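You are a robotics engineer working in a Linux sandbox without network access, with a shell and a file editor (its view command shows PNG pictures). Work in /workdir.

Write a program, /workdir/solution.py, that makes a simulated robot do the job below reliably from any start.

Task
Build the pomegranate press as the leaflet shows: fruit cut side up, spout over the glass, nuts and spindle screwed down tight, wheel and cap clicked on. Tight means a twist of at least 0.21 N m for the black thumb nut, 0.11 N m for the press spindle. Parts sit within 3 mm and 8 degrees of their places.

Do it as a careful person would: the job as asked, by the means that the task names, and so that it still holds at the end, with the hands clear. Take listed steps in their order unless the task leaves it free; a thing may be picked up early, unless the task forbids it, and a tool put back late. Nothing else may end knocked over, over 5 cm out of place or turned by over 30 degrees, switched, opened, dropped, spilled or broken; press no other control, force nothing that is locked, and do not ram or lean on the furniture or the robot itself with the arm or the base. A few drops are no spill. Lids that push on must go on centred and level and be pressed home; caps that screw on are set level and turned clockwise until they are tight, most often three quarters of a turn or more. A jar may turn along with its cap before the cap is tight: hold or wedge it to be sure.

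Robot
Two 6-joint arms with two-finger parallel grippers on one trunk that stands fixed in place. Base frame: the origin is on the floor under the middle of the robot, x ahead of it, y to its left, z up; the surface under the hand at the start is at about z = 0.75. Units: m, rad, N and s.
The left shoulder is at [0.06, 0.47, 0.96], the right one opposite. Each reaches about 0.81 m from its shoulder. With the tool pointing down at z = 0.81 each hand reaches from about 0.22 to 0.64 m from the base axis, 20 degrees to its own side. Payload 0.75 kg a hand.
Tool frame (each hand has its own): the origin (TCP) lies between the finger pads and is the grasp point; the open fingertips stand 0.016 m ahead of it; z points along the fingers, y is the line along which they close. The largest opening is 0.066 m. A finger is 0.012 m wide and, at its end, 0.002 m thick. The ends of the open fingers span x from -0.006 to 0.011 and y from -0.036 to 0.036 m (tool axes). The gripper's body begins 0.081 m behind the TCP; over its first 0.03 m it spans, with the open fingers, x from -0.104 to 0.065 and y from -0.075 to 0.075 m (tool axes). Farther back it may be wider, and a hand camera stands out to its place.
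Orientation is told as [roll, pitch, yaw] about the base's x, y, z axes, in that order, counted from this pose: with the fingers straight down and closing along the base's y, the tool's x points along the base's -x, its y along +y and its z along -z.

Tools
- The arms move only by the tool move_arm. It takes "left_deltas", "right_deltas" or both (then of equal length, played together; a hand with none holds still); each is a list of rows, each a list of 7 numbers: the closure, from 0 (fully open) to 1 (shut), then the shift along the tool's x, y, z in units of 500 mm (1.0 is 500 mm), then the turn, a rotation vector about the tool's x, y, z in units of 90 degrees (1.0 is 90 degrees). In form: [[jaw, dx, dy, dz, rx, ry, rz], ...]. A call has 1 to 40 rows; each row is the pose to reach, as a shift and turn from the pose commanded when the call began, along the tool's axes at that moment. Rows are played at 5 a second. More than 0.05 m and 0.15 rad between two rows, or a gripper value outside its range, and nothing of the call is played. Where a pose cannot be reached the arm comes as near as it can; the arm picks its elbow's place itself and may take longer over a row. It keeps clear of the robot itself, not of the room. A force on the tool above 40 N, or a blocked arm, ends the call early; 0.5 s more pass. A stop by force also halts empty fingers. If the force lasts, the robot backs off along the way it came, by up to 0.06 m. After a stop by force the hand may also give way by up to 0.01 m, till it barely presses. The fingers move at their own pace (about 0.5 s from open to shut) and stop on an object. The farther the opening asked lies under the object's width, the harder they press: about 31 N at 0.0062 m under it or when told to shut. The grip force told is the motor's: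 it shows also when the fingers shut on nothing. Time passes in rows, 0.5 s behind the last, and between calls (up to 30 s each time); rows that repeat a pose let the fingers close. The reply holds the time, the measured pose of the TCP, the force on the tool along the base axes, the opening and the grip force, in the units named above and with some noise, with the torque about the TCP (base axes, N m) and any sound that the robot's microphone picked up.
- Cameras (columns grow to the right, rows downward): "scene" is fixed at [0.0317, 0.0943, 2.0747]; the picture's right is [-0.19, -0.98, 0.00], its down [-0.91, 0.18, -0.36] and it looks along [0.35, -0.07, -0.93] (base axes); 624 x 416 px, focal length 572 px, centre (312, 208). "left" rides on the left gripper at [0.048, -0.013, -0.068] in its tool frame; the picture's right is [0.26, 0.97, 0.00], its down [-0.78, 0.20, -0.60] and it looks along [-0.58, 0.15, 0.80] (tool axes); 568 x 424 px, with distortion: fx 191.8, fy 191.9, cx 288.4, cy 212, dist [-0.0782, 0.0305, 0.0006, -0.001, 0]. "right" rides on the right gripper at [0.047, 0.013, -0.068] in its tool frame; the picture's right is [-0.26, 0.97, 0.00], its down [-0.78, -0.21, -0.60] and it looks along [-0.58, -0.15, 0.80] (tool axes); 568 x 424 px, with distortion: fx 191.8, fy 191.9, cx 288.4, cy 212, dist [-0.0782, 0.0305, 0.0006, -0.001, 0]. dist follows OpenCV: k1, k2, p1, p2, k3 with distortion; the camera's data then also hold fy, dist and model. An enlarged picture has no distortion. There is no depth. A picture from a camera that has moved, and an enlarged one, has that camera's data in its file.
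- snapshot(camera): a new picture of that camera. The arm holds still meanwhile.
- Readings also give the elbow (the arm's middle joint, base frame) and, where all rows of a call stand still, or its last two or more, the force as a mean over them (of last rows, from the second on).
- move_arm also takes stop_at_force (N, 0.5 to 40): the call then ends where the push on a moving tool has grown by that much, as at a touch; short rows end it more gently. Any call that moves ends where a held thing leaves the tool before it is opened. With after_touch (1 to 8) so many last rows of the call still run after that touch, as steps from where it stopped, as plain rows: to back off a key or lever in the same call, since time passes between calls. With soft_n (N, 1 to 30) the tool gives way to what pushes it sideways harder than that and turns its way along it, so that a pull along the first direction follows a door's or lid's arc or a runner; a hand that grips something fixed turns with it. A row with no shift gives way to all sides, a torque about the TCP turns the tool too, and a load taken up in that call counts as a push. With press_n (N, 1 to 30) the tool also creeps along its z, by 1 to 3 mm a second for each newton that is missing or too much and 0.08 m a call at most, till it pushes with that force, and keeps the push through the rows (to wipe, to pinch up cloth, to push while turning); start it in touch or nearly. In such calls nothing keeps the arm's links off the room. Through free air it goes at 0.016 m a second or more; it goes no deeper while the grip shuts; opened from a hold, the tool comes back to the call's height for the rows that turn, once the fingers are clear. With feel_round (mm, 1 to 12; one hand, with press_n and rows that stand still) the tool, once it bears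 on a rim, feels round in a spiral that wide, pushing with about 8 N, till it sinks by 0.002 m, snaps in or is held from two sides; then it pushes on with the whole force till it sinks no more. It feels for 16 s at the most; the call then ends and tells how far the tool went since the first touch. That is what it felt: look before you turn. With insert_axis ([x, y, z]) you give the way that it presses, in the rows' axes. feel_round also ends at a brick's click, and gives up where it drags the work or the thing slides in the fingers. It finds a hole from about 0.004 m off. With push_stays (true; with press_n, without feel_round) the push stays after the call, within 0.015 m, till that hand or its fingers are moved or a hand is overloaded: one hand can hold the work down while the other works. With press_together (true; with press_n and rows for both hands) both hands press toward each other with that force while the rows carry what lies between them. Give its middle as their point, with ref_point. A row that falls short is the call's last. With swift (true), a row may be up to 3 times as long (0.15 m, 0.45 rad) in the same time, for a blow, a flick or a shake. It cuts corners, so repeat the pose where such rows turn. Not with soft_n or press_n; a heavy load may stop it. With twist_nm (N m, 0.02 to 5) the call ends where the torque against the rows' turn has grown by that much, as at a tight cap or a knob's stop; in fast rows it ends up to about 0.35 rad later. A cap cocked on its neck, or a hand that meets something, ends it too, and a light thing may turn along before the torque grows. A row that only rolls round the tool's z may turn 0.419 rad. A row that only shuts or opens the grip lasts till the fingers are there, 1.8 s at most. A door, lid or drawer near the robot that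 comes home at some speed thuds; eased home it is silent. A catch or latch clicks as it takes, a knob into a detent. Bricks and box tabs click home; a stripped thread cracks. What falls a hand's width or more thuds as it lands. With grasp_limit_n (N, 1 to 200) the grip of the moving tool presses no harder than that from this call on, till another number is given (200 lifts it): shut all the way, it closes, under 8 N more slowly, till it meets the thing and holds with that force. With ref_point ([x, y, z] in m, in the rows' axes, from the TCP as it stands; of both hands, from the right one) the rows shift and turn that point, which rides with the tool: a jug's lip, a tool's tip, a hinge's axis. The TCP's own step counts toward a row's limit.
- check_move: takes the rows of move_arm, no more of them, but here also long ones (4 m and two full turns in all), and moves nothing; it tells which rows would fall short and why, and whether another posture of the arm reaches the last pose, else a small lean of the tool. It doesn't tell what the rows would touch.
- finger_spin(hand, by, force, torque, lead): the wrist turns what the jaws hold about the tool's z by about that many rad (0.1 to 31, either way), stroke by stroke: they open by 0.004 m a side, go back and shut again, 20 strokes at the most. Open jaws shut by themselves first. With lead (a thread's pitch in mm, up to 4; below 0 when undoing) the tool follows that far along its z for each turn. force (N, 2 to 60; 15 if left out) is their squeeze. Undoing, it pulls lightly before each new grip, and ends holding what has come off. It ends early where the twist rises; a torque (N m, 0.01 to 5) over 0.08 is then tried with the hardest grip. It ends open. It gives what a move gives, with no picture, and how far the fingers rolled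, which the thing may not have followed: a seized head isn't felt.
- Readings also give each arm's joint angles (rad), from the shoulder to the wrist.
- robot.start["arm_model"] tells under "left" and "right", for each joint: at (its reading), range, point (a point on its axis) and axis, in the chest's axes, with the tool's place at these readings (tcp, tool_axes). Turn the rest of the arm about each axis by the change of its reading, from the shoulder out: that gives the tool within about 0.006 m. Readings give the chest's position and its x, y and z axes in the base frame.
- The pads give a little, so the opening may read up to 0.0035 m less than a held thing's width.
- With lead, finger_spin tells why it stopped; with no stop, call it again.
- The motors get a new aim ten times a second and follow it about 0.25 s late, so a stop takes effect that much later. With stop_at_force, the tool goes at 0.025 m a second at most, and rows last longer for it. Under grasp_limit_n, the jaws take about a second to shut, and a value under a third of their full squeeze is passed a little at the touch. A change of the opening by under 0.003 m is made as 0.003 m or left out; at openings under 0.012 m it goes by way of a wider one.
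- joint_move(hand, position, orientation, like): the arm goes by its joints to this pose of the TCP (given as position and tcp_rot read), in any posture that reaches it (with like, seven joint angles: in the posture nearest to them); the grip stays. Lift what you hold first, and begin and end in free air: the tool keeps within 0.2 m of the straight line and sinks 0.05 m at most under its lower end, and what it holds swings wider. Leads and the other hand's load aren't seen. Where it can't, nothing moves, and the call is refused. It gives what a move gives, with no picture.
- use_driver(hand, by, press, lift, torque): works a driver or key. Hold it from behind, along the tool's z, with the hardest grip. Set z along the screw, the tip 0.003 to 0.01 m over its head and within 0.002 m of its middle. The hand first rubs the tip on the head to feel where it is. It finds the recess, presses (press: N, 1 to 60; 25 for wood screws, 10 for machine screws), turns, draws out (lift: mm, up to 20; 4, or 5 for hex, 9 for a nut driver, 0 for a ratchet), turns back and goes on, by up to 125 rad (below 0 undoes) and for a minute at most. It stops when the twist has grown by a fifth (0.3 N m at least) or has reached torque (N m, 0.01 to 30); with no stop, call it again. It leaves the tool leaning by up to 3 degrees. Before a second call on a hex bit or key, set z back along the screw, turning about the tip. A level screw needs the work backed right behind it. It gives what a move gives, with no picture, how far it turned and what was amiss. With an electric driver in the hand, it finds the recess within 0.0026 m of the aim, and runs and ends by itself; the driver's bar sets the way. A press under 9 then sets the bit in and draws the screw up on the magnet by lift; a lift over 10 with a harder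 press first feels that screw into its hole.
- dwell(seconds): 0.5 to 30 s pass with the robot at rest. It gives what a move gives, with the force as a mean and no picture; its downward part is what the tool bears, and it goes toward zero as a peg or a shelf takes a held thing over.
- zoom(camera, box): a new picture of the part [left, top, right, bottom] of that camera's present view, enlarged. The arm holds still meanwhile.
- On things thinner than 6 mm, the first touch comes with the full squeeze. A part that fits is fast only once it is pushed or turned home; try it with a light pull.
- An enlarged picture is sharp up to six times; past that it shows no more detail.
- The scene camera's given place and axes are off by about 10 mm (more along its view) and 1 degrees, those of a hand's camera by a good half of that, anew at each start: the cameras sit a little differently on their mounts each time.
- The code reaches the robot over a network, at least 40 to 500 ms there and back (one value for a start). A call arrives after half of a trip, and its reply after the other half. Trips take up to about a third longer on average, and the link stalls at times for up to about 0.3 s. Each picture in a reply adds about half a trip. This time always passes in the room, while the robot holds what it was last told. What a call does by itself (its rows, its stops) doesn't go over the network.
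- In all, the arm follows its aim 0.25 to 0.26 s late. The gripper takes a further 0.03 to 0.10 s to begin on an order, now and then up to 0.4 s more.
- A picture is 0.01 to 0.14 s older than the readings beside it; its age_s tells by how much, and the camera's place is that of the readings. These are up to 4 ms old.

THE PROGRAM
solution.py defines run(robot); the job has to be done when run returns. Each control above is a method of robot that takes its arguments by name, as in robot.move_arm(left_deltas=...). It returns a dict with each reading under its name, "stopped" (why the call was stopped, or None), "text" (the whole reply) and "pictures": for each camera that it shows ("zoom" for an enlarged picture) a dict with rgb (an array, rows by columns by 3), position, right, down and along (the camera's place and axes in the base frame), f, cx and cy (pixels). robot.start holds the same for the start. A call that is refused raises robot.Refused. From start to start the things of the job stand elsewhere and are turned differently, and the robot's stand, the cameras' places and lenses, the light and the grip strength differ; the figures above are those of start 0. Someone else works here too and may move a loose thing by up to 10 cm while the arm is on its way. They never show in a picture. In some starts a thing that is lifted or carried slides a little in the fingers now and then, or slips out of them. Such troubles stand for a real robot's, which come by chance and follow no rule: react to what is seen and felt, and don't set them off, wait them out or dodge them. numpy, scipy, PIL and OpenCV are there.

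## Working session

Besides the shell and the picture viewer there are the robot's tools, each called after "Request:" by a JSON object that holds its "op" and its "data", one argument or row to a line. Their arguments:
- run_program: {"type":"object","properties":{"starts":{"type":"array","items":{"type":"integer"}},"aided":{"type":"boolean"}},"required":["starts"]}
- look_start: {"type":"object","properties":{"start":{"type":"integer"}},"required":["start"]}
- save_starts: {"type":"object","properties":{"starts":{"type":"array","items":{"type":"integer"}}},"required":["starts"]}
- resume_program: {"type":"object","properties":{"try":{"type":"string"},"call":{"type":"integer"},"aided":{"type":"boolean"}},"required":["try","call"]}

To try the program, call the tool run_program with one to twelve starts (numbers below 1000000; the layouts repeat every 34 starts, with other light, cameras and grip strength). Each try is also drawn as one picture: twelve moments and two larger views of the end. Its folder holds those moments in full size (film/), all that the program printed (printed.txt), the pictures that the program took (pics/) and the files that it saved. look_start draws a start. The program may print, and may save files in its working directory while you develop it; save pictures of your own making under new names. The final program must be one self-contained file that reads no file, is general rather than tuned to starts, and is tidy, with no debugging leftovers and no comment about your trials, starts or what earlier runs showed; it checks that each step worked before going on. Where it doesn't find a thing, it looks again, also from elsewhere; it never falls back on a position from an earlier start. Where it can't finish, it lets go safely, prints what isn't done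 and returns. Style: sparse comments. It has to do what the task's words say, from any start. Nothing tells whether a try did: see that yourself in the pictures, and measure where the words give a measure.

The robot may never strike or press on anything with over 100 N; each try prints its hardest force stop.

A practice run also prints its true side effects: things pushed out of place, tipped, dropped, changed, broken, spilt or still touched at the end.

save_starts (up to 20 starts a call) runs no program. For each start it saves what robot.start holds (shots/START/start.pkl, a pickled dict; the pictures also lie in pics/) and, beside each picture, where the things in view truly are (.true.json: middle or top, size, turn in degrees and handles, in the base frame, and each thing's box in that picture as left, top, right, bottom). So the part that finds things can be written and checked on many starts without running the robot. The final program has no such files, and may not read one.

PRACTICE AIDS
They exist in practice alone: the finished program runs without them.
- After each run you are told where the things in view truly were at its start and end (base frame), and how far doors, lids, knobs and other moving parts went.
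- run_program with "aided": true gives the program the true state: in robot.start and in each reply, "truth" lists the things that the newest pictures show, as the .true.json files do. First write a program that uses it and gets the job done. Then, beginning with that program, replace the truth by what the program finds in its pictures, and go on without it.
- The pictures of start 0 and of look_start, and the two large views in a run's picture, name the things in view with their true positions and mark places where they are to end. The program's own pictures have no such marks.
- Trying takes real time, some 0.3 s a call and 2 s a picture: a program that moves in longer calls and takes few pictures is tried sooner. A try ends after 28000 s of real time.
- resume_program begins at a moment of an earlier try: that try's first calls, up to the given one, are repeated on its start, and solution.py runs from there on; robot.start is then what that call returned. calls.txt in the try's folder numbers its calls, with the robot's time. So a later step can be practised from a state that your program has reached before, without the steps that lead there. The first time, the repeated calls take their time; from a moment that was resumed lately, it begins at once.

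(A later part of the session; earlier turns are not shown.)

```bash
cd /workdir && cat src/i_skills.py src/j2_fit.py src/j3_screw.py
```

```text
# ---------------------------------------------------------------- taking and setting down

HOVER = 6 * MM


def resting_poses(thing):
    """The ways in which a thing may be left on the table, at the origin."""
    kind = thing.kind
    if thing.name != "spindle" and not (thing.name == "column" and lies(thing.T)):
        return [frame((0, 0, TABLE), rz(yaw)) for yaw in np.arange(0, kind.symmetry or 0.1, 30 * DEG)]
    slope = math.asin(thing.T[2, 2]) if abs(thing.T[2, 2]) < 0.25 else 10 * DEG * (thing.name == "spindle")
    poses = [lying((0, 0, 0), yaw, slope, kind) for yaw in np.arange(8) * math.pi / 4]
    return [raised(T, TABLE - apply(T, kind.skin)[:, 2].min()) for T in poses]


class Handler(Cell):
    """Takes things and sets them down."""

    def lookout(self, arm, T, height, thing=None):
        """Joint readings for a look from over a pose of the tool: this high, or higher to take in the thing."""
        best = q = arm.readings(T)
        if q is None:
            raise Trouble("a pose is out of reach")
        for rise in (height / 2, *(height + np.arange(6) * 0.015)):
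            leg, _ = lifted(arm, q, T[2, 3] + rise)
            if leg is None:
                break
            best = leg[-1]
            if rise >= height and (thing is None or arm.covers(apply(inv(arm.tool(best)) @ thing.T, thing.kind.skin)).all()):
                break
        return best

    def find_close(self, arm, thing):
        """Measures a thing that is about to be taken; tells how far it is from where it was thought to be."""
        before = thing.T
        if lies(before):
            return self.find_lying_close(arm, thing)
        turn = 3 if thing.kind.symmetry else 0.01
        lean = 0.3 if thing.parent is None else 1.5
        fit = self.sight(arm, thing, [5, 5, 1.5], [lean, lean, turn])
        if fit.score < 0.25:
            thing.lose()
        thing.T = fit.T if thing.parent else level(fit.T, fit.T[2, 3])
        return norm(offset(before, fit.T)[:2])

    def find_lying_close(self, arm, thing):
        kind, before = thing.kind, thing.T
        view = self.aim(arm, thing, 0.015)
        centre = [*apply(before, (0, 0, kind.at)), math.atan2(before[1, 2], before[0, 2]), math.asin(before[2, 2])]
        fit = match_metal([(view, view.steeliness(2.5))], kind, centre, [5 * MM, 5 * MM, 3 * MM, 8 * DEG, 6 * DEG])
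        keep(view, [(kind.shape, fit.T)], thing.name)  #DBG
        log(f"  lying {thing.name} score {fit.score:.2f} tilt {tilt_of(fit.T) / DEG:.0f} {mmdeg(offset(before, fit.T))}")  #DBG
        if fit.score < 0.3:
            thing.lose()
        thing.T = fit.T
        return norm(offset(before, fit.T)[:2])

    def grasp(self, arm, thing, grip):
        """Looks closely at a thing and brings the open fingers round it."""
        goal = thing.T @ grip_pose(thing.kind, *grip)
        over = thing.obstacles()[:, 7].max() - goal[2, 3] + 0.022
        if arm.jaw > 0:
            arm.set_jaw(FULL_OPENING)
        self.travel(arm, self.lookout(arm, goal, over + 0.015 + 0.03 * max(grip[1], 0), thing))
        if self.find_close(arm, thing) > 0.012:
            raise Trouble(f"the {thing.name} has shifted")
        self.reach_round(arm, thing, grip)

    def reach_round(self, arm, thing, grip):
        goal = thing.T @ grip_pose(thing.kind, *grip)
        over = thing.obstacles()[:, 7].max() - goal[2, 3] + 0.022
        arm.set_jaw(thing.kind.ajar if thing.parent is self.base else thing.kind.open)
        for T in (raised(goal, over - 0.002), raised(goal, over - 0.008)):
            if arm.readings(T, arm.q) is not None:
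                arm.line(T)
                break
        arm.settle(raised(goal, arm.T[2, 3] - goal[2, 3]), within=1.0 * MM, slack=4 * MM, tries=3)
        arm.line(raised(goal, 1.0 * MM), 0.008)
        arm.settle(goal, within=0.8 * MM, slack=1.2 * MM, tries=4)

    def close_on(self, arm, thing, grip):
        kind, width = thing.kind, thing.kind.width if grip[2] else 16 * MM
        arm.set_jaw(0, kind.force)
        if not max(width - 5 * MM, 0.4 * width) < arm.opening < width + 5 * MM:
            self.release(arm, thing)
            raise Trouble(f"the fingers did not close on the {thing.name}")
        thing.mount(arm)
        thing.pose[1, 3] -= apply(thing.pose, rz(grip[0]) @ (0, grip[2] * kind.aside, kind.at))[1]
        arm.held, arm.gripped = thing, arm.opening

    def pick(self, arm, thing, grip):
        log(f"pick {thing.name} {arm.side} az {grip[0] / DEG:.0f} tilt {grip[1] / DEG:.0f} {grip[2]}")  #DBG
        rise = self.rise_of(thing)
        self.grasp(arm, thing, grip)
        self.close_on(arm, thing, grip)
        self.lift(arm, raised(arm.T, rise))

    def lift(self, arm, goal):
        """Goes up to a pose, and on till the readings show that it has got there."""
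        arm.line(goal, 0.008)
        if goal[2, 3] - arm.T[2, 3] > 3 * MM:
            arm.settle(goal, within=3 * MM, slack=3 * MM, tries=3)

    def rise_of(self, thing):
        """How far a thing has to go straight up to come free."""
        if thing.parent is self.rack:
            return (0.045 if thing.name == "column" else 0.008) + HOVER
        return 0.012 if thing.parent is None else max(thing.seat.start()[2, 3] + thing.seat.rise - thing.pose[2, 3], 0) + HOVER

    def withdraw(self, arm, thing):
        height = thing.obstacles()[:, 7].max() + 0.022
        for T in (raised(arm.T, max(height - arm.T[2, 3], 0.005)), raised(arm.T, 0.012)):
            if arm.readings(T, arm.q) is not None:
                return arm.line(T, 0.012)

    def sight_held(self, arm):
        thing = arm.held
        view = self.aim(arm, thing, 8 * MM)
        fit = self.sight(arm, thing, [1.5, 0.5, 1.5], [3 if thing.kind.aside else 1, 3, 1.5], view, arm.T[:3, :3])
        if fit.score < 0.2:
            raise Trouble(f"the {thing.name} does not sit in the fingers as it should")
        thing.T = fit.T
        return view

    def put(self, arm, parent):
        thing, arm.held = arm.held, None
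        thing.mount(parent)
        self.release(arm, thing)

    def release(self, arm, thing):
        arm.set_jaw(thing.kind.ajar)
        arm.relax()
        self.withdraw(arm, thing)
        arm.set_jaw(FULL_OPENING)

    def sink(self, arm, goal, depth, speed, **options):
        """Lowers the tool toward `depth` under the goal; tells how far above the goal it has stayed."""
        leg = arm.leg(arm.q, raised(goal, -depth))
        if leg is None:
            raise Trouble("the way down is out of reach")
        arm.follow([leg], speed, free=False, **options)
        log(f"  sink {mmdeg(-arm.stray(goal, (0, 0, 0.01)))}")  #DBG
        return arm.T[2, 3] - goal[2, 3]

    def set_down(self, arm, T):
        """Stands the held thing on the table."""
        thing = arm.held
        self.travel(arm, self.lookout(arm, raised(T, 0.012) @ inv(thing.pose), 0.015))
        if not lies(T):
            self.sight_held(arm)
        goal = T @ inv(thing.pose)
        arm.line(raised(goal, 5 * MM), 0.012)
        self.sink(arm, goal, 3.5 * MM, 0.003)
        self.put(arm, None)
        thing.T = thing.T if lies(T) else level(thing.T)

    def spots(self, thing, near, avoid=None, count=10):
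        """Free poses on the table for a thing, well apart, and as near to a point as may be."""
        step = 4 * MM
        grid = np.stack(np.meshgrid(np.arange(0.2, 0.7, step), np.arange(-0.5, 0.6, step), indexing="ij"), -1)
        points = np.c_[grid.reshape(-1, 2), np.full(grid[..., 0].size, TABLE)]
        others = self.obstacles(thing) if avoid is None else np.vstack([self.obstacles(thing), avoid])
        others[:, 6] = 0
        inland, bare = self.ground(points)
        room = np.float32(np.min([distances(points, others, False), inland + 0.004, bare + 0.014], 0).reshape(grid.shape[:2]))
        attitudes, found = resting_poses(thing), []
        for T in attitudes:
            footprint = np.zeros((81, 81), np.uint8)
            for skin in thing.kind.skins:
                cv2.fillConvexPoly(footprint, cv2.convexHull(np.int32(apply(T, skin)[:, 1::-1] / step + 40.5)), 1)
            free = cv2.erode(room, footprint, borderValue=0)
            price = np.where(free > 0.015, norm(grid - near[:2]) + 3 * np.maximum(0.04 - free, 0), np.inf)
            for _ in range(max(count // len(attitudes), count // 3)):
                if price.min() < np.inf:
                    spot = grid[np.unravel_index(price.argmin(), price.shape)]
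                    found.append(shifted(T, (*spot, 0)))
                    price[norm(grid - spot) < 0.045] = np.inf
        return found

    def stances(self, thing, T, rise, seat=False):
        return Stances(thing, T, rise, self.obstacles(thing), seat)

    def source(self, thing):
        return self.stances(thing, thing.T, self.rise_of(thing), thing.parent is self.base)

    def move_over(self, carry, thing, spot):
        self.pick(carry.arm, thing, carry.grip)
        self.set_down(carry.arm, spot @ frame(R=rz(carry.turn)))

    def put_away(self, arm):
        """Leaves the held thing on a free spot of the table, with the grip that it has."""
        thing, options = arm.held, []
        tips = apply(inv(thing.pose), finger_points(arm.opening))[:, 2].min()
        for spot in self.spots(thing, arm.T[:3, 3]):
            spot = spot if lies(spot) else raised(spot, max(0.0, 0.5 * MM - tips))
            stances = self.stances(thing, spot, 0.02)
            for turn in np.arange(0, math.tau, thing.kind.symmetry or 15 * DEG):
                options.append((stances.price(arm, frame(R=rz(turn)) @ inv(thing.pose)), spot @ frame(R=rz(turn))))
        price, spot = min(options, key=lambda option: option[0], default=(math.inf, None))
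        if price == math.inf:
            raise Trouble(f"there is no place to put the {thing.name} down")
        self.set_down(arm, spot)

    def let_go(self):
        """Gets both hands empty and up from the things."""
        for arm in self.arms:
            if arm.held is None and arm.jaw > 0:
                arm.set_jaw(min(arm.opening + 0.01, FULL_OPENING))
                arm.relax()
                arm.follow([lifted(arm, arm.q, max(1.0, arm.T[2, 3]))[0] or [arm.q, arm.q]])
                arm.set_jaw(FULL_OPENING)
        for arm in self.arms:
            if arm.held is not None:
                self.put_away(arm)


# ---------------------------------------------------------------- fitting parts into their seats

class Fitter(Mover):
    """Lowers parts into their seats on the press and checks how they sit."""

    def vantage(self, arm, T, near):
        """Joint readings over a pose of the tool that show the most of the press next to some obstacles; and those points."""
        shape, _ = self.assembly(self.base)
        eye = apply(inv(self.base.T), apply(T, arm.mount[:3, 3]) + 0.03 * UP)
        points = shape.edges(eye, 2 * MM)[0]
        gaps = np.maximum(distances(apply(self.base.T, points), near, False), 0)
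        keep = np.flatnonzero(gaps < gaps.min() + 0.06)
        keep = keep[~shape.hides(points[keep], eye)]
        points, weights = apply(self.base.T, points[keep]), np.exp((gaps[keep].min() - gaps[keep]) / 0.018)
        over = self.lookout(arm, T, 0)
        obstacles, options, steps = self.obstacles(), [(-1, over)], np.linspace(-0.044, 0.044, 5)
        for shift in itertools.product(steps, steps, (0.015, 0.04)):
            q = arm.readings(shifted(T, shift), over)
            if q is not None and all(clearance(arm, p, obstacles, arm.opening, arm.load()) > gap for p, gap in ((q, 0.01), ((q + over) / 2, 0.004))):
                local, lens = apply(inv(arm.tool(q)), points), arm.mount[:3, 3]
                hidden = fingers(arm.opening, 2).hides(local, lens) | Posed(arm.held.kind.shape, arm.held.pose).hides(local, lens)
                options.append((weights[arm.covers(local) & ~hidden].sum() / weights.sum() - 4 * norm(shift), q))
        worth, q = max(options, key=lambda option: option[0])
        log(f"  vantage {worth:.2f} {(arm.tool(q) - T)[:3, 3] * 1e3}")  #DBG
        return q, points[weights > 0.3]

    def fit_in(self, arm, seat, turn):
        """Lowers the held thing into its seat; where it stays on a rim, it measures anew and tries a little aside."""
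        thing = arm.held

        def tool(height):
            return shifted(self.base.T @ seat.start() @ frame(R=rz(turn)), UP * height + aside) @ inv(thing.pose)

        for attempt, radius in enumerate((0, 0, 0, 0.9, 0.9, 0.9)):
            aside = radius * MM * heading(2.1 * attempt)
            q, focus = self.vantage(arm, tool(seat.rise + HOVER), thing.obstacles(tool(seat.rise) @ thing.pose))
            self.travel(arm, q, gap=0.006 if attempt else 0.01)
            views = [self.sight_held(arm), arm.look(focus, 1.3)]
            self.sight_press(arm, views=views)
            for guide in seat.soft_guides() if attempt else ():
                self.watch(arm, guide, views[1])
            arm.line(arm.tool(self.lookout(arm, tool(seat.rise + HOVER), 0.011)), 0.012)
            arm.line(tool(seat.rise + HOVER), 0.012)
            arm.settle(tool(seat.rise + 1.5 * MM), thing.pose[:3, 3], rise=HOVER)
            probe(self, arm, "over")  #DBG
            if self.lower(arm, seat, tool):
                return
            probe(self, arm, "stuck")  #DBG
            self.lift(arm, tool(seat.rise + HOVER + 4 * MM))
        raise Trouble(f"the {thing.name} does not go into its place")

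    def watch(self, arm, thing, view):
        """Notices when a thing that lies free on the press has been pushed aside."""
        fit = self.sight(arm, thing, [4, 4, 1], [2, 2, 0.01], view)
        if fit.score > 0.4:
            thing.T = fit.T
        if not thing.seat.is_filled():
            raise Trouble(f"the {thing.name} has been pushed aside")

    def lower(self, arm, seat, tool):
        """Takes the held thing from just over its seat down into it; tells whether it has got there."""
        rim = min(seat.rise, 7 * MM)
        entry, least = seat.rise - rim, max(0.62 * rim, 2.3 * MM)
        if rim and self.sink(arm, tool(entry), 0 if entry else 2 * MM, 0.003) > least:
            if seat.soft_guides():
                self.sink(arm, tool(entry), 2 * MM, 0.003)
            else:
                self.press(arm, 3, feel_round=3)
            if arm.T[2, 3] - tool(entry)[2, 3] > least:
                return False
        if entry and not self.slide_down(arm, tool(0), np.clip(seat.rise / 3, (5 if seat.click else 3) * MM, 7.5 * MM)):
            return False
        if seat.loose:
            arm.settle(tool(1.0 * MM), arm.held.pose[:3, 3], slack=1.2 * MM, tries=7)
        return True

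    def slide_down(self, arm, goal, within):
        """Goes on down as long as it gets anywhere, since a stop by force may be only the joints' friction."""
        height, depth = arm.T[2, 3] - goal[2, 3], 1.5 * MM
        while height > 2 * MM:
            before, height = height, self.sink(arm, goal, depth, 0.006, stop_at_force=22)
            if height < within or before - height < 2 * MM or depth > 4 * MM:
                return height < within
            depth += 0 if arm.reply["stopped"] else 4 * MM
        return True

    def press(self, arm, force, **options):
        rows, down = [[arm.jaw, 0, 0, 0, 0, 0, 0]] * 12, [float(v) for v in -UP @ arm.T[:3, :3]]
        arm.took(self.robot.move_arm(**{arm.side + "_deltas": rows}, press_n=force, insert_axis=down, **options))
        log(f"  press {force} at {(inv(self.base.T) @ arm.T)[:3, 3] * 1e3} {arm.force} {said(arm.reply)[:170]}")  #DBG

    def push_home(self, thing):
        """Presses on a thing's top with the shut fingertips, harder each time, till it snaps in."""
        stances, options = self.stances(thing, thing.T, 0.012, True), []
        for arm, tilt, azimuth in itertools.product(self.arms, TILTS[:7], azimuths(thing, 1)):
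            tip = np.array([3.4 + 5 * np.sign(tilt), 0, 15.5]) * MM
            pose = hand_pose((0, 0, thing.kind.top), azimuth, tilt, tip)
            options.append((stances.price(arm, pose) + 2 * abs(tilt), arm, pose, tip))
        price, arm, pose, tip = min(options, key=lambda option: option[0])
        if price == math.inf:
            raise Trouble(f"no hand can press on the {thing.name}")
        self.travel(arm, self.lookout(arm, thing.T @ pose, 0.03, thing))
        self.find_close(arm, thing)
        arm.set_jaw(0, 200)
        goal, arm.clicked = level(thing.T, thing.T[2, 3]) @ pose, False
        arm.line(arm.tool(self.lookout(arm, goal, 0.014)), 0.012)
        arm.line(raised(goal, HOVER), 0.012)
        arm.settle(raised(goal, 1.0 * MM), tip, rise=HOVER)
        for force in (10, 16, 22, 28):
            if not arm.clicked and norm(arm.stray(goal, tip)[:2]) < 3.5 * MM:
                self.press(arm, force)
        self.lift(arm, raised(goal, 0.012))
        arm.set_jaw(FULL_OPENING)
        return arm

    def inspect(self, arm, thing, wanted):
        """Measures a thing that has been let go on the press; tells whether it sits as it should."""
        arm.line(arm.tool(self.lookout(arm, arm.T, 0.025, thing)))
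        thing.pose = level(frame(wanted[:3, 3], thing.pose[:3, :3]), wanted[2, 3])
        view = self.aim(arm, thing, 8 * MM)
        self.sight_press(arm, views=[view], skip=thing)
        fit = self.sight(arm, thing, [2, 2, 2], [1.5, 1.5, 3 if thing.kind.symmetry else 0.01], view)
        if fit.score < 0.2:
            thing.lose("has not stayed in its place")
        thing.T = fit.T
        log(f"seated {thing.name} {mmdeg(offset(wanted, thing.pose))[:3]} tilt {tilt_of(thing.pose) / DEG:.1f} yaw {thing.askew() / DEG:.1f} at {thing.pose[:3, 3] * 1e3} {truly(self, thing)}")  #DBG
        return abs(thing.pose[2, 3] - wanted[2, 3]) < 2.8 * MM and tilt_of(thing.pose) < 5 * DEG

    def centre(self, arm, thing, grip):
        """Shifts and turns a thing that has play in its seat till it is in the middle; tells whether it sits well."""
        seat = thing.seat
        for _ in range(3):
            gap = seat.pose()[:2, 3] - thing.pose[:2, 3]
            if (norm(gap) < 1.3 * MM or not seat.loose) and abs(thing.askew()) < 3 * DEG:
                break
            goal = self.base.T @ nudged(thing.pose, np.r_[gap, 1.5 * MM, 0, 0, -thing.askew()])
            self.reach_round(arm, thing, grip)
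            self.close_on(arm, thing, grip)
            arm.settle(goal @ inv(thing.pose), thing.pose[:3, 3], slack=1.2 * MM, tries=7)
            self.put(arm, self.base)
            if not self.inspect(arm, thing, seat.start()):
                return False
        return norm(thing.pose[:2, 3] - seat.at[:2]) < (2.6 if seat.loose else 3.5) * MM and abs(thing.askew()) < 6 * DEG


# ---------------------------------------------------------------- screwing

WRIST_TRAVEL = 2.7


class Thread:
    """How far a screwed part goes down its thread and how far in one turn (mm), and the twist that it gets."""

    def __init__(self, travel, lead, twist):
        self.travel, self.lead, self.twist = travel * MM, lead * MM, twist


class Fastener(Fitter):
    """Screws things down."""

    def take_upright(self, thing):
        """Brings an upright hand round a thing that sits on the press, and tells which arm that is."""
        source = self.stances(thing, thing.T, 0.015, True)
        options = [(price, a, arm) for arm in self.arms for price, a in source.options(arm, 0.0, 1)]
        if not options:
            raise Trouble(f"no hand can stand upright over the {thing.name}")
        _, azimuth, arm = min(options, key=lambda option: option[0])
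        self.grasp(arm, thing, (azimuth, 0.0, 1))
        return arm

    def wind_back(self, arm, thing, start):
        """Turns the open hand back to a reading of the wrist, and centres it on the thing again."""
        arm.set_jaw(thing.kind.width + 0.012)
        arm.roll(-start - arm.sign * arm.q[5], 0.4)
        goal = thing.T @ grip_pose(thing.kind, 0, 0, 1)
        gap = arm.stray(goal, (0, 0, 0))
        if norm(gap[:2]) > 1.5 * MM or abs(gap[2]) > 2.5 * MM:
            arm.settle(goal @ frame(R=rz(yaw_of(inv(goal) @ arm.T))), within=0.8 * MM, slack=1.5 * MM, tries=3)

    def twist(self, arm, thing, angle, step, lead, force, torque):
        """Grips the thing and turns it clockwise; tells whether the torque was reached, and how far it went."""
        arm.set_jaw(0, force)
        if abs(arm.opening - thing.kind.width) > 5 * MM:
            raise Trouble(f"the fingers did not close on the {thing.name}")
        turn = arm.roll(angle, step, lead, twist_nm=torque)
        log(f"  twist {torque} turned {turn:.2f} z {(arm.T[2, 3] - TABLE) * 1e3:.1f} {arm.reply[arm.side + '_torque'][2]} {said(arm.reply)[:70]}")  #DBG
        return "torque" in str(arm.reply["stopped"]), turn

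    def screw_down(self, thing, seat):
        """Turns a thing down its thread stroke by stroke, and then tight."""
        thread, bottom = seat.thread, seat.at[2]
        arm, firm = self.take_upright(thing), 0
        for _ in range(int(2 * thread.travel / thread.lead) + 8):
            self.wind_back(arm, thing, 1.0 if firm else WRIST_TRAVEL)
            if firm:
                stopped, turn = self.twist(arm, thing, 0.6, 0.025, 0, 200, thread.twist)
            else:
                stopped, turn = self.twist(arm, thing, 2 * WRIST_TRAVEL, 0.3, thread.lead, 15, 0.1)
            thing.pose[2, 3] = max(bottom, thing.pose[2, 3] - turn / math.tau * thread.lead)
            firm = firm + 1 if stopped else 0
            if firm == 3:
                break
        self.release(arm, thing)
        if not self.inspect(arm, thing, raised(seat.pose(), thing.pose[2, 3] - bottom if firm < 3 else 0)) or firm < 3:
            raise Trouble(f"the {thing.name} is not screwed down tight")
        return True
```

```bash
cd /workdir && cat src/k_job.py src/j1_drag.py debug.py m_run.py
```

```text
# ---------------------------------------------------------------- the job

class Seat:
    """A part's place on the base, and how far above where it is let go it begins to engage (mm).

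    `over` names the parts on which it is centred, wherever they have come to sit; a `loose` seat does not centre it.
    """

    def __init__(self, name, at, rise, over=(), loose=False, thread=None, click=False):
        self.name, self.at, self.rise = name, np.array(at) * MM, rise * MM
        self.over, self.loose, self.thread, self.click = over, loose, thread, click
        self.guides, self.part = [], None
        self.steps = self.setbacks = 0

    def pose(self):
        centres = [thing.pose[:2, 3] for thing in self.guides] + [self.at[:2]]
        return frame((*np.mean(centres, 0), self.at[2]))

    def start(self):
        """Where the part is let go: in its place, or at the start of its thread."""
        return raised(self.pose(), self.thread.travel if self.thread else 0)

    def soft_guides(self):
        """Those of the guides that no rim holds in their place, and that must not be pressed on."""
        return [thing for thing in self.guides if thing.seat.rise == 0]

    def is_filled(self):
        return self.part.parent is not None and norm(self.part.pose[:2, 3] - self.at[:2]) < 3.5 * MM


def seats():
    return [Seat("glass", (0, RING_Y, 15.8), 4.2, loose=True),
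            Seat("strainer", (0, RING_Y, 45.8), 12, ["glass"], loose=True),
            Seat("pan", (0, 0, 72), 7),
            Seat("disc", (0, 0, 76), 7, ["pan"]),
            Seat("fruit", (0, 0, 85), 0, ["disc"], loose=True),
            Seat("basket", (0, 0, 76), 35, ["disc", "fruit"], loose=True),
            Seat("plate", (0, 0, 111.2), 15, ["basket"], loose=True),
            *[Seat("column", (x, 0, 15.8), 176.4) for x in (-ROD_X, ROD_X)],
            Seat("crossbar", (0, 0, 155.8), 36.4),
            *[Seat("washer", (x, 0, 169.8), 22.4) for x in (-ROD_X, ROD_X)],
            *[Seat("nut", (x, 0, 173.8), 10.9, thread=Thread(7.5, 1.25, 0.3)) for x in (-ROD_X, ROD_X)],
            Seat("spindle", (0, 0, 144), 28, ["crossbar"], thread=Thread(10.2, 1.7, 0.18)),
            Seat("wheel", (0, 0, 198), 11, ["crossbar"], click=True),
            Seat("cap", (0, 0, 211), 7, ["crossbar"], click=True)]


class Builder(Fastener):
    """Works through the leaflet's steps."""

    def __init__(self, robot):
        super().__init__(robot)
        self.to_do, self.done = seats(), []

    def candidates(self, seat):
        """The thing that sits badly in a seat, or else the loose ones that fit it."""
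        things = [t for t in self.named(seat.name) if t.parent is not self.base or t.seat is seat]
        if all(t.T is None for t in things):
            self.search(things[0])
        return [t for t in things if t.parent is self.base] or [t for t in things if t.T is not None]

    def plan(self, seat):
        """The thing for a seat, the way to take it, and the spot where it changes hands or grip, if it has to."""
        random = np.random.default_rng(seat.steps)

        def best(source, target):
            ways = carries(self.arms, source, target)
            return sorted(ways, key=lambda way: way.price + 0.3 * seat.setbacks * random.normal())[:1]

        goal, options = self.base.T @ seat.start(), []
        ends = {t: (self.source(t), self.stances(t, goal, seat.rise + HOVER + 2 * MM, True)) for t in self.candidates(seat)}
        for thing, (source, target) in ends.items():
            options += [(way.price, thing, way, None) for way in best(source, target)]
        if min([9] + [option[0] for option in options]) > 5:
            for thing, (source, target) in ends.items():
                for spot in self.spots(thing, goal[:3, 3]):
                    stop = self.stances(thing, spot, 0.02)
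                    onward = best(stop, target)
                    for first, second in itertools.product(onward and best(source, stop), onward):
                        options.append((2 + max(first.price, second.price) + 0.3 * min(first.price, second.price), thing, first, spot))
        if not options:
            raise Trouble(f"no way is found to bring the {seat.name} to its place")
        log(f"plan {seat.name} {sorted((round(float(o[0]), 1), o[3] is None) for o in options)[:4]}")  #DBG
        return min(options, key=lambda option: option[0])[1:]

    def install(self, seat):
        """Does the next piece of work on a seat; tells whether its part is in place for good."""
        seat.guides = [self.named(name)[0] for name in seat.over]
        if seat.part is not None and seat.part.parent is self.base:
            return self.screw_down(seat.part, seat) if seat.thread else self.click_on(seat.part, seat)
        thing, way, spot = self.plan(seat)
        if spot is not None:
            self.move_over(way, thing, spot)
            return False
        self.pick(way.arm, thing, way.grip)
        thing.seat, seat.part, way.arm.clicked = seat, None, False
        self.fit_in(way.arm, seat, way.turn)
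        self.put(way.arm, self.base)
        wanted = raised(seat.start(), 2 * MM * (seat.click and not way.arm.clicked))
        if not (self.inspect(way.arm, thing, wanted) and self.centre(way.arm, thing, way.grip)):
            raise Trouble(f"the {thing.name} does not sit right")
        seat.part = thing
        return way.arm.clicked if seat.click else seat.thread is None

    def click_on(self, thing, seat):
        arm = self.push_home(thing)
        if not self.inspect(arm, thing, seat.pose()):
            seat.part = None
            raise Trouble(f"the {thing.name} does not sit right")
        if not arm.clicked and thing.pose[2, 3] > seat.at[2] + 1.2 * MM:
            raise Trouble(f"the {thing.name} has not clicked on")
        return True

    def step(self):
        self.let_go()
        if self.rack is None:
            return self.get_bearings()
        if self.done and not self.done[-1].is_filled():
            self.done[-1].part = None
            self.to_do.insert(0, self.done.pop())
        self.take_stock()
        if self.headroom(self.base.T) < 0 and all(t.parent is not self.base for t in self.named("column")):
            self.bring_base_nearer()
        elif self.install(self.to_do[0]):
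            self.done.append(self.to_do.pop(0))

    def build(self):
        while self.to_do and self.to_do[0].setbacks < 7 and self.to_do[0].steps < 20:
            seat = self.to_do[0]
            seat.steps += 1
            try:
                self.step()
            except (Trouble, self.robot.Refused) as trouble:
                print(f"Setback with the {seat.name}: {trouble}")
                log("TROUBLE", trouble)  #DBG
                seat.setbacks += 1
            checkpoint(self)  #DBG

    def unload(self):
        """Lowers whatever is still held till it bears on something, and opens the hand."""
        for arm in self.arms:
            if arm.held is not None:
                self.sink(arm, raised(arm.T, TABLE - apply(arm.T, arm.load())[:, 2].min()), 0, 0.006, stop_at_force=18)
                self.put(arm, None)

    def stand_back(self):
        for action in (self.let_go, self.unload, self.make_room):
            try:
                action()
            except (Trouble, self.robot.Refused) as trouble:
                print(f"While standing back: {trouble}")


def run(robot):
    builder = Builder(robot)
    try:
        builder.build()
    finally:
        builder.stand_back()
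    if builder.to_do:
        print("Not done:", ", ".join(seat.name for seat in builder.to_do))
    else:
        print("The press is built.")


# ---------------------------------------------------------------- pulling the base within reach

ROD_GRIP = (3 * MM, 0, 7 * MM)


def backed_off(G):
    """A pose of the tool on a rod, drawn back along the fingers till they are clear of it."""
    return G @ frame((0, 0, -min(0.035 / max(norm(G[:2, 2]), 0.01), (0.22 - G[2, 3]) / -G[2, 2])))


def between(A, B, share):
    return nudged(A, offset(A, B) * share)


class Mover(Handler):
    """Clears the way and slides the base to where a hand can stand upright over its screws."""

    def headroom(self, T):
        """How much reach is to spare for turning the spindle and both nuts with an upright hand."""
        spare = []
        for x, height in ((0, 0.252), (-ROD_X * MM, 0.225), (ROD_X * MM, 0.225)):
            wrist = apply(T, (x, 0, height + TOOL_LENGTH))
            spare.append(max(0.599 - norm(wrist - arm.shoulder) for arm in self.arms))
        return min(spare)

    def sweep(self, goal):
        rows = np.array([self.base.obstacles(between(self.base.T, goal, s))[0] for s in np.linspace(0, 1, 12)])
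        rows[:, 6:8] = 0, 2
        return rows

    def in_the_way(self, goal, margin=0.012):
        rows = self.sweep(goal)
        loose = [t for t in self.things if t is not self.base and t.parent is None and t.T is not None]
        return [t for t in loose if distances(apply(t.T, t.kind.skin), rows, floor=False).min() < margin]

    def choose_stand(self):
        options, now = [], yaw_of(self.base.T)
        for x, y in itertools.product(np.arange(0.33, 0.52, 0.008), np.arange(-0.2, 0.28, 0.008)):
            T = frame((x, y, TABLE), rz(math.copysign(math.pi / 2, math.sin(now))))
            spare = self.headroom(T)
            if spare > 2 * MM and self.ground(apply(T, self.base.kind.skins[0]))[0].min() > 3 * MM:
                moved = self.in_the_way(T)
                if self.rack not in moved:
                    options.append((len(moved) + 25 * abs(y) + 3 * math.exp(-spare / 0.004), x, y, T))
        if not options:
            raise Trouble("there is no room for the base within reach")
        return min(options, key=lambda option: option[:3])[3]

    def put_aside(self, thing, avoid):
        source, options = self.source(thing), []
        for spot in self.spots(thing, thing.T[:3, 3], avoid):
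            ways = carries(self.arms, source, self.stances(thing, spot, 0.02))
            options += [(way.price + 6 * norm(spot[:2, 3] - thing.T[:2, 3]), way, spot) for way in ways[:1]]
        if not options:
            raise Trouble(f"there is no place to put the {thing.name} aside")
        _, way, spot = min(options, key=lambda option: option[0])
        self.move_over(way, thing, spot)

    def rod_grips(self, arm, goal):
        """Poses of the tool on the rod of its side, in the base's frame, with the jaws closing along the pull."""
        x = max((-ROD_X * MM, ROD_X * MM), key=lambda x: -arm.sign * apply(self.base.T, (x, 0, 0))[1])
        poses, others, options = [between(self.base.T, goal, s) for s in (0, 0.33, 0.67, 1)], self.obstacles(self.base), []
        pull = unit(apply(goal, (x, 0, 0)) - apply(self.base.T, (x, 0, 0))) @ poses[1][:3, :3]
        for height, tilt, azimuth in itertools.product((0.1, 0.125, 0.15, 0.165), TILTS, np.arange(24) * math.tau / 24):
            G, price, q = hand_pose((x, 0, height), azimuth, tilt, ROD_GRIP), 0, None
            askew = 1 - (G[:3, 1] @ pull) ** 2
            stations = [(T, G) for T in poses] + [(T, backed_off(G)) for T in (poses[0], goal)]
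            for T, pose in stations if askew < 0.6 else ():
                q = arm.readings(T @ pose, q)
                gap = 0 if q is None else clearance(arm, q, np.vstack([others, self.base.obstacles(T)]), 0.036)
                if gap < 6 * MM:
                    break
                price = max(price, strain(q) + 4 * math.exp(-gap / 0.008))
                if T is goal and pose is not G:
                    options.append((price + 25 * height + 0.3 * abs(tilt) + 8 * askew, G))
        return sorted(options, key=lambda option: option[0])[:40]

    def plan_drag(self, stand):
        """A pose on the way to the stand, as far as may be, and the grips by which the base gets there."""
        def apart(A, B):
            a, b = (apply(G, HAND_BALLS[:, :3]) for G in (A, B))
            return (norm(a[:, None] - b) - HAND_BALLS[:, 3:] - HAND_BALLS[:, 3]).min() > 0.012

        for share in (1, 0.6, 0.3):
            goal = between(self.base.T, stand, share)
            pairs = itertools.product(*[self.rod_grips(arm, goal) for arm in self.arms])
            pairs = [(p + r, A, B) for (p, A), (r, B) in pairs if apart(A, B)]
            if pairs:
                return goal, dict(zip(self.arms, min(pairs, key=lambda pair: pair[0])[1:]))
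        raise Trouble("the hands cannot reach the rods of the base")

    def drag(self, stand):
        goal, grips = self.plan_drag(stand)
        log("drag", [(round(G[2, 3], 2), round(tilt_of(G @ frame(R=DOWN)) / DEG), round(abs(G[1, 1]), 2)) for G in grips.values()])  #DBG
        for arm, G in grips.items():
            self.travel(arm, self.lookout(arm, self.base.T @ backed_off(G), 0), alone=arm is self.arms[0])
            self.sight_press(arm, 5, 2)
            arm.set_jaw(0.036)
            arm.line(self.base.T @ backed_off(G))
            arm.line(self.base.T @ G)
            arm.settle(self.base.T @ G, within=1 * MM, slack=2 * MM, tries=3)
        for arm in self.arms:
            arm.set_jaw(0, 200)
        holds, aim = [inv(self.base.T) @ arm.T for arm in self.arms], self.base.T
        for _ in range(2):
            start, aim = aim, nudged(aim, offset(self.base.T, goal))
            if not all(3 * MM < arm.opening < 11 * MM for arm in self.arms) or not self.haul(holds, start, aim):
                break
            log(f"  hauled {mmdeg(offset(goal, self.base.T))}")  #DBG
        for arm in self.arms:
            arm.set_jaw(0.036)
            arm.relax()
        for arm, G in grips.items():
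            arm.line(arm.T @ inv(G) @ backed_off(G))
            arm.set_jaw(FULL_OPENING)
        self.park(self.arms[1])
        self.sight_press(self.arms[0], 8, 5)

    def haul(self, holds, start, end):
        """Moves both hands with the base and reckons its pose from theirs; tells whether they got through."""
        count = int(max(norm(offset(start, end)[:3]) / 0.005, norm(offset(start, end)[3:]) / 0.02)) + 1
        for steps in np.array_split(np.r_[np.arange(1, count + 1), count] / count, count // 38 + 1):
            paths = [[arm.readings(between(start, end, s) @ hold, arm.q) for s in steps] for arm, hold in zip(self.arms, holds)]
            if any(q is None for path in paths for q in path):
                return False
            orders = {arm: arm.rows(path) for arm, path in zip(self.arms, paths)}
            reply = self.robot.move_arm(**{arm.side + "_deltas": rows for arm, (rows, _) in orders.items()})
            for arm, (_, aim) in orders.items():
                arm.took(reply, aim)
            a, c, b, d = (apply(T, ROD_GRIP) for T in holds + [arm.T for arm in self.arms])
            turn = math.atan2((d - b)[1], (d - b)[0]) - math.atan2((c - a)[1], (c - a)[0])
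            self.base.T = level(frame((b + d) / 2, rz(turn)) @ frame(-(a + c) / 2))
            if reply["stopped"]:
                return False
        return True

    def bring_base_nearer(self):
        goal = self.choose_stand()
        blocking = self.in_the_way(goal)
        log(f"stand {goal[:2, 3] * 1e3} way {[t.name for t in blocking]}")  #DBG
        if blocking:
            self.put_aside(blocking[0], self.sweep(goal))
        else:
            self.drag(goal)
import pickle, time, os, sys, traceback
np.set_printoptions(precision=1, suppress=True, linewidth=200)
_LOG = []
def log(*a):
    with open('log.txt', 'a') as f: print(*a, file=f)
def mmdeg(d): return np.round(np.array(d) / np.repeat([MM, DEG], 3)[:len(d)], 1)
_N = [0]
def keep(view, items, tag):
    img = view.rgb.copy()
    for (shape, T), col in zip(items, itertools.cycle([(0, 255, 0), (0, 255, 255), (255, 0, 255), (255, 255, 0)])):
        p, _ = outline(view, shape, T, (), 5)
        for u in np.round(view.pixels(apply(T, p))).astype(int): img[u[1], u[0]] = col
    os.makedirs('k', exist_ok=True); _N[0] += 1
    cv2.imwrite(f'k/{_N[0]:03d}_{tag}.png', img[::-1, ::-1, ::-1])
    pickle.dump(dict(jpg=cv2.imencode('.png', view.rgb)[1], f=view.f, cx=view.centre[0] + .5, cy=view.centre[1] + .5, T=view.T, poses=[T for _, T in items]), open(f'k/{_N[0]:03d}_{tag}.pkl', 'wb'))
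    log(f'  [k {_N[0]}]')
def said(reply):
    return ' | '.join(l for l in reply['text'].split('\n') if 'out of reach' in l or l and not l.startswith(('left', 'right', 'chest', 'time', 'truth', 'The picture')))[:300]
class Counted:
    def __init__(s, robot, n=0): s.r, s.n, s.start, s.Refused, s.truth = robot, n, robot.start, robot.Refused, None
    def __getattr__(s, k):
        f = getattr(s.r, k)
        def call(**a):
            s.n += 1
            r = f(**a); s.truth = r.get('truth') or s.truth
            return r
        return call
class _P(pickle.Pickler):
    def persistent_id(s, o):
        if isinstance(o, Counted): return 'robot'
        if isinstance(o, Kind): return [k for k in KINDS if KINDS[k] is o][0]
        if isinstance(o, type) and o.__name__ in globals() and globals()[o.__name__] is o and o.__module__ == Thing.__module__: return 'class ' + o.__name__
def checkpoint(cell):
    log(f'=== checkpoint {cell.robot.n} cpu {time.process_time():.0f} next {cell.to_do[0].name if cell.to_do else None}')
    with open(f'state{cell.robot.n}.pkl', 'wb') as f: _P(f).dump(cell)
def restore(path, robot):
    class U(pickle.Unpickler):
        def persistent_load(s, k): return robot if k == 'robot' else None if k == 'none' else globals().get(k[6:], Ground) if k.startswith('class ') else KINDS[k]
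    return U(open(path, 'rb')).load()
def begin(robot):
    if robot.start['time_s'] > 1:
        def when(run_, n): return float(open(f'/workdir/runs/{run_}/calls.txt').read().split('\n' + n + ' ')[1].split()[0])
        run_, n = min((l.split() for l in open('/workdir/resume.txt') if l.strip()), key=lambda l: abs(when(*l) - robot.start['time_s']))
        c = restore(f'/workdir/runs/{run_}/state{n}.pkl', Counted(robot, int(n)))
        old, all_ = c.to_do, seats()
        c.done, c.to_do = all_[:len(all_) - len(old)], all_[len(all_) - len(old):]
        for t in c.things:
            if t.seat is not None:
                was, t.seat = t.seat, [x for x in all_ if x.name == t.seat.name and norm(x.at - t.seat.at) < 0.01][0]
                if getattr(was, 'part', getattr(was, 'started', None)) is t: t.seat.part = t
        for a in c.arms: a.__dict__.setdefault('clicked', False)
        return c
    return Builder(Counted(robot))
def show(c, tag, *watch):
    T = c.robot.truth or []
    T = T['things'] if isinstance(T, dict) else T
    log(tag, [(x['name'][-8:], x['centre'], x.get('yaw'), x.get('tilt')) for x in T if any(k in x['name'] for k in watch)])
def truly(c, thing):
    try: return _truly(c, thing)
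    except Exception as e: return 'TRUE? ' + repr(e)
def _truly(c, thing):
    T = c.robot.truth or []
    T = T['things'] if isinstance(T, dict) else T
    key = {'plate': 'press plate', 'pan': 'juice pan', 'fruit': 'pomegranate half'}.get(thing.name, thing.name)
    b = [x for x in T if 'press base' in x['name']]; m = [x for x in T if key in x['name']]
    if not b or not m: return ''
    x = min(m, key=lambda x: norm(np.array(x['centre']) - thing.T[:3, 3]))
    B = frame(b[0]['centre'], rz(b[0]['yaw'] * DEG)) @ frame((0, 0.0285, -0.096))
    p = apply(inv(B), np.array(x['centre']) + (rz(x['yaw'] * DEG) @ (0, 0.017, 0) if thing.name == 'pan' else 0)) * 1e3
    return f"TRUE {p[:2]} foot {x['foot_top_z'][0] * 1e3 - 750:.0f} tilt {x['tilt']} yaw {(x['yaw'] - b[0]['yaw'] + 180) % 360 - 180}"
def probe(c, arm, tag):
    if not c.robot.truth: return
    c.robot.zoom(camera=arm.side, box=[70, 50, 498, 374])
    t = arm.held; P = inv(c.base.T) @ t.T
    log(f"  probe {tag} {t.name} thought {apply(P, (0, 0, t.kind.top / 2))[:2] * 1e3} foot {P[2, 3] * 1e3:.1f} {truly(c, t)} F {arm.force}")
def run(robot):
    c = begin(robot)
    stop = open('/workdir/stop.txt').read().strip()
    old = Builder.step
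    def step(s):
        if s.to_do[0].name == stop: raise SystemError('stop')
        return old(s)
    Builder.step = step
    try:
        c.build()
        c.stand_back()
        log('FINISHED', [s.name for s in c.to_do])
    except Exception as e:
        log('ENDED', [f.name for f in traceback.extract_tb(e.__traceback__)][2:], repr(e), traceback.extract_tb(e.__traceback__)[-1].lineno)
```

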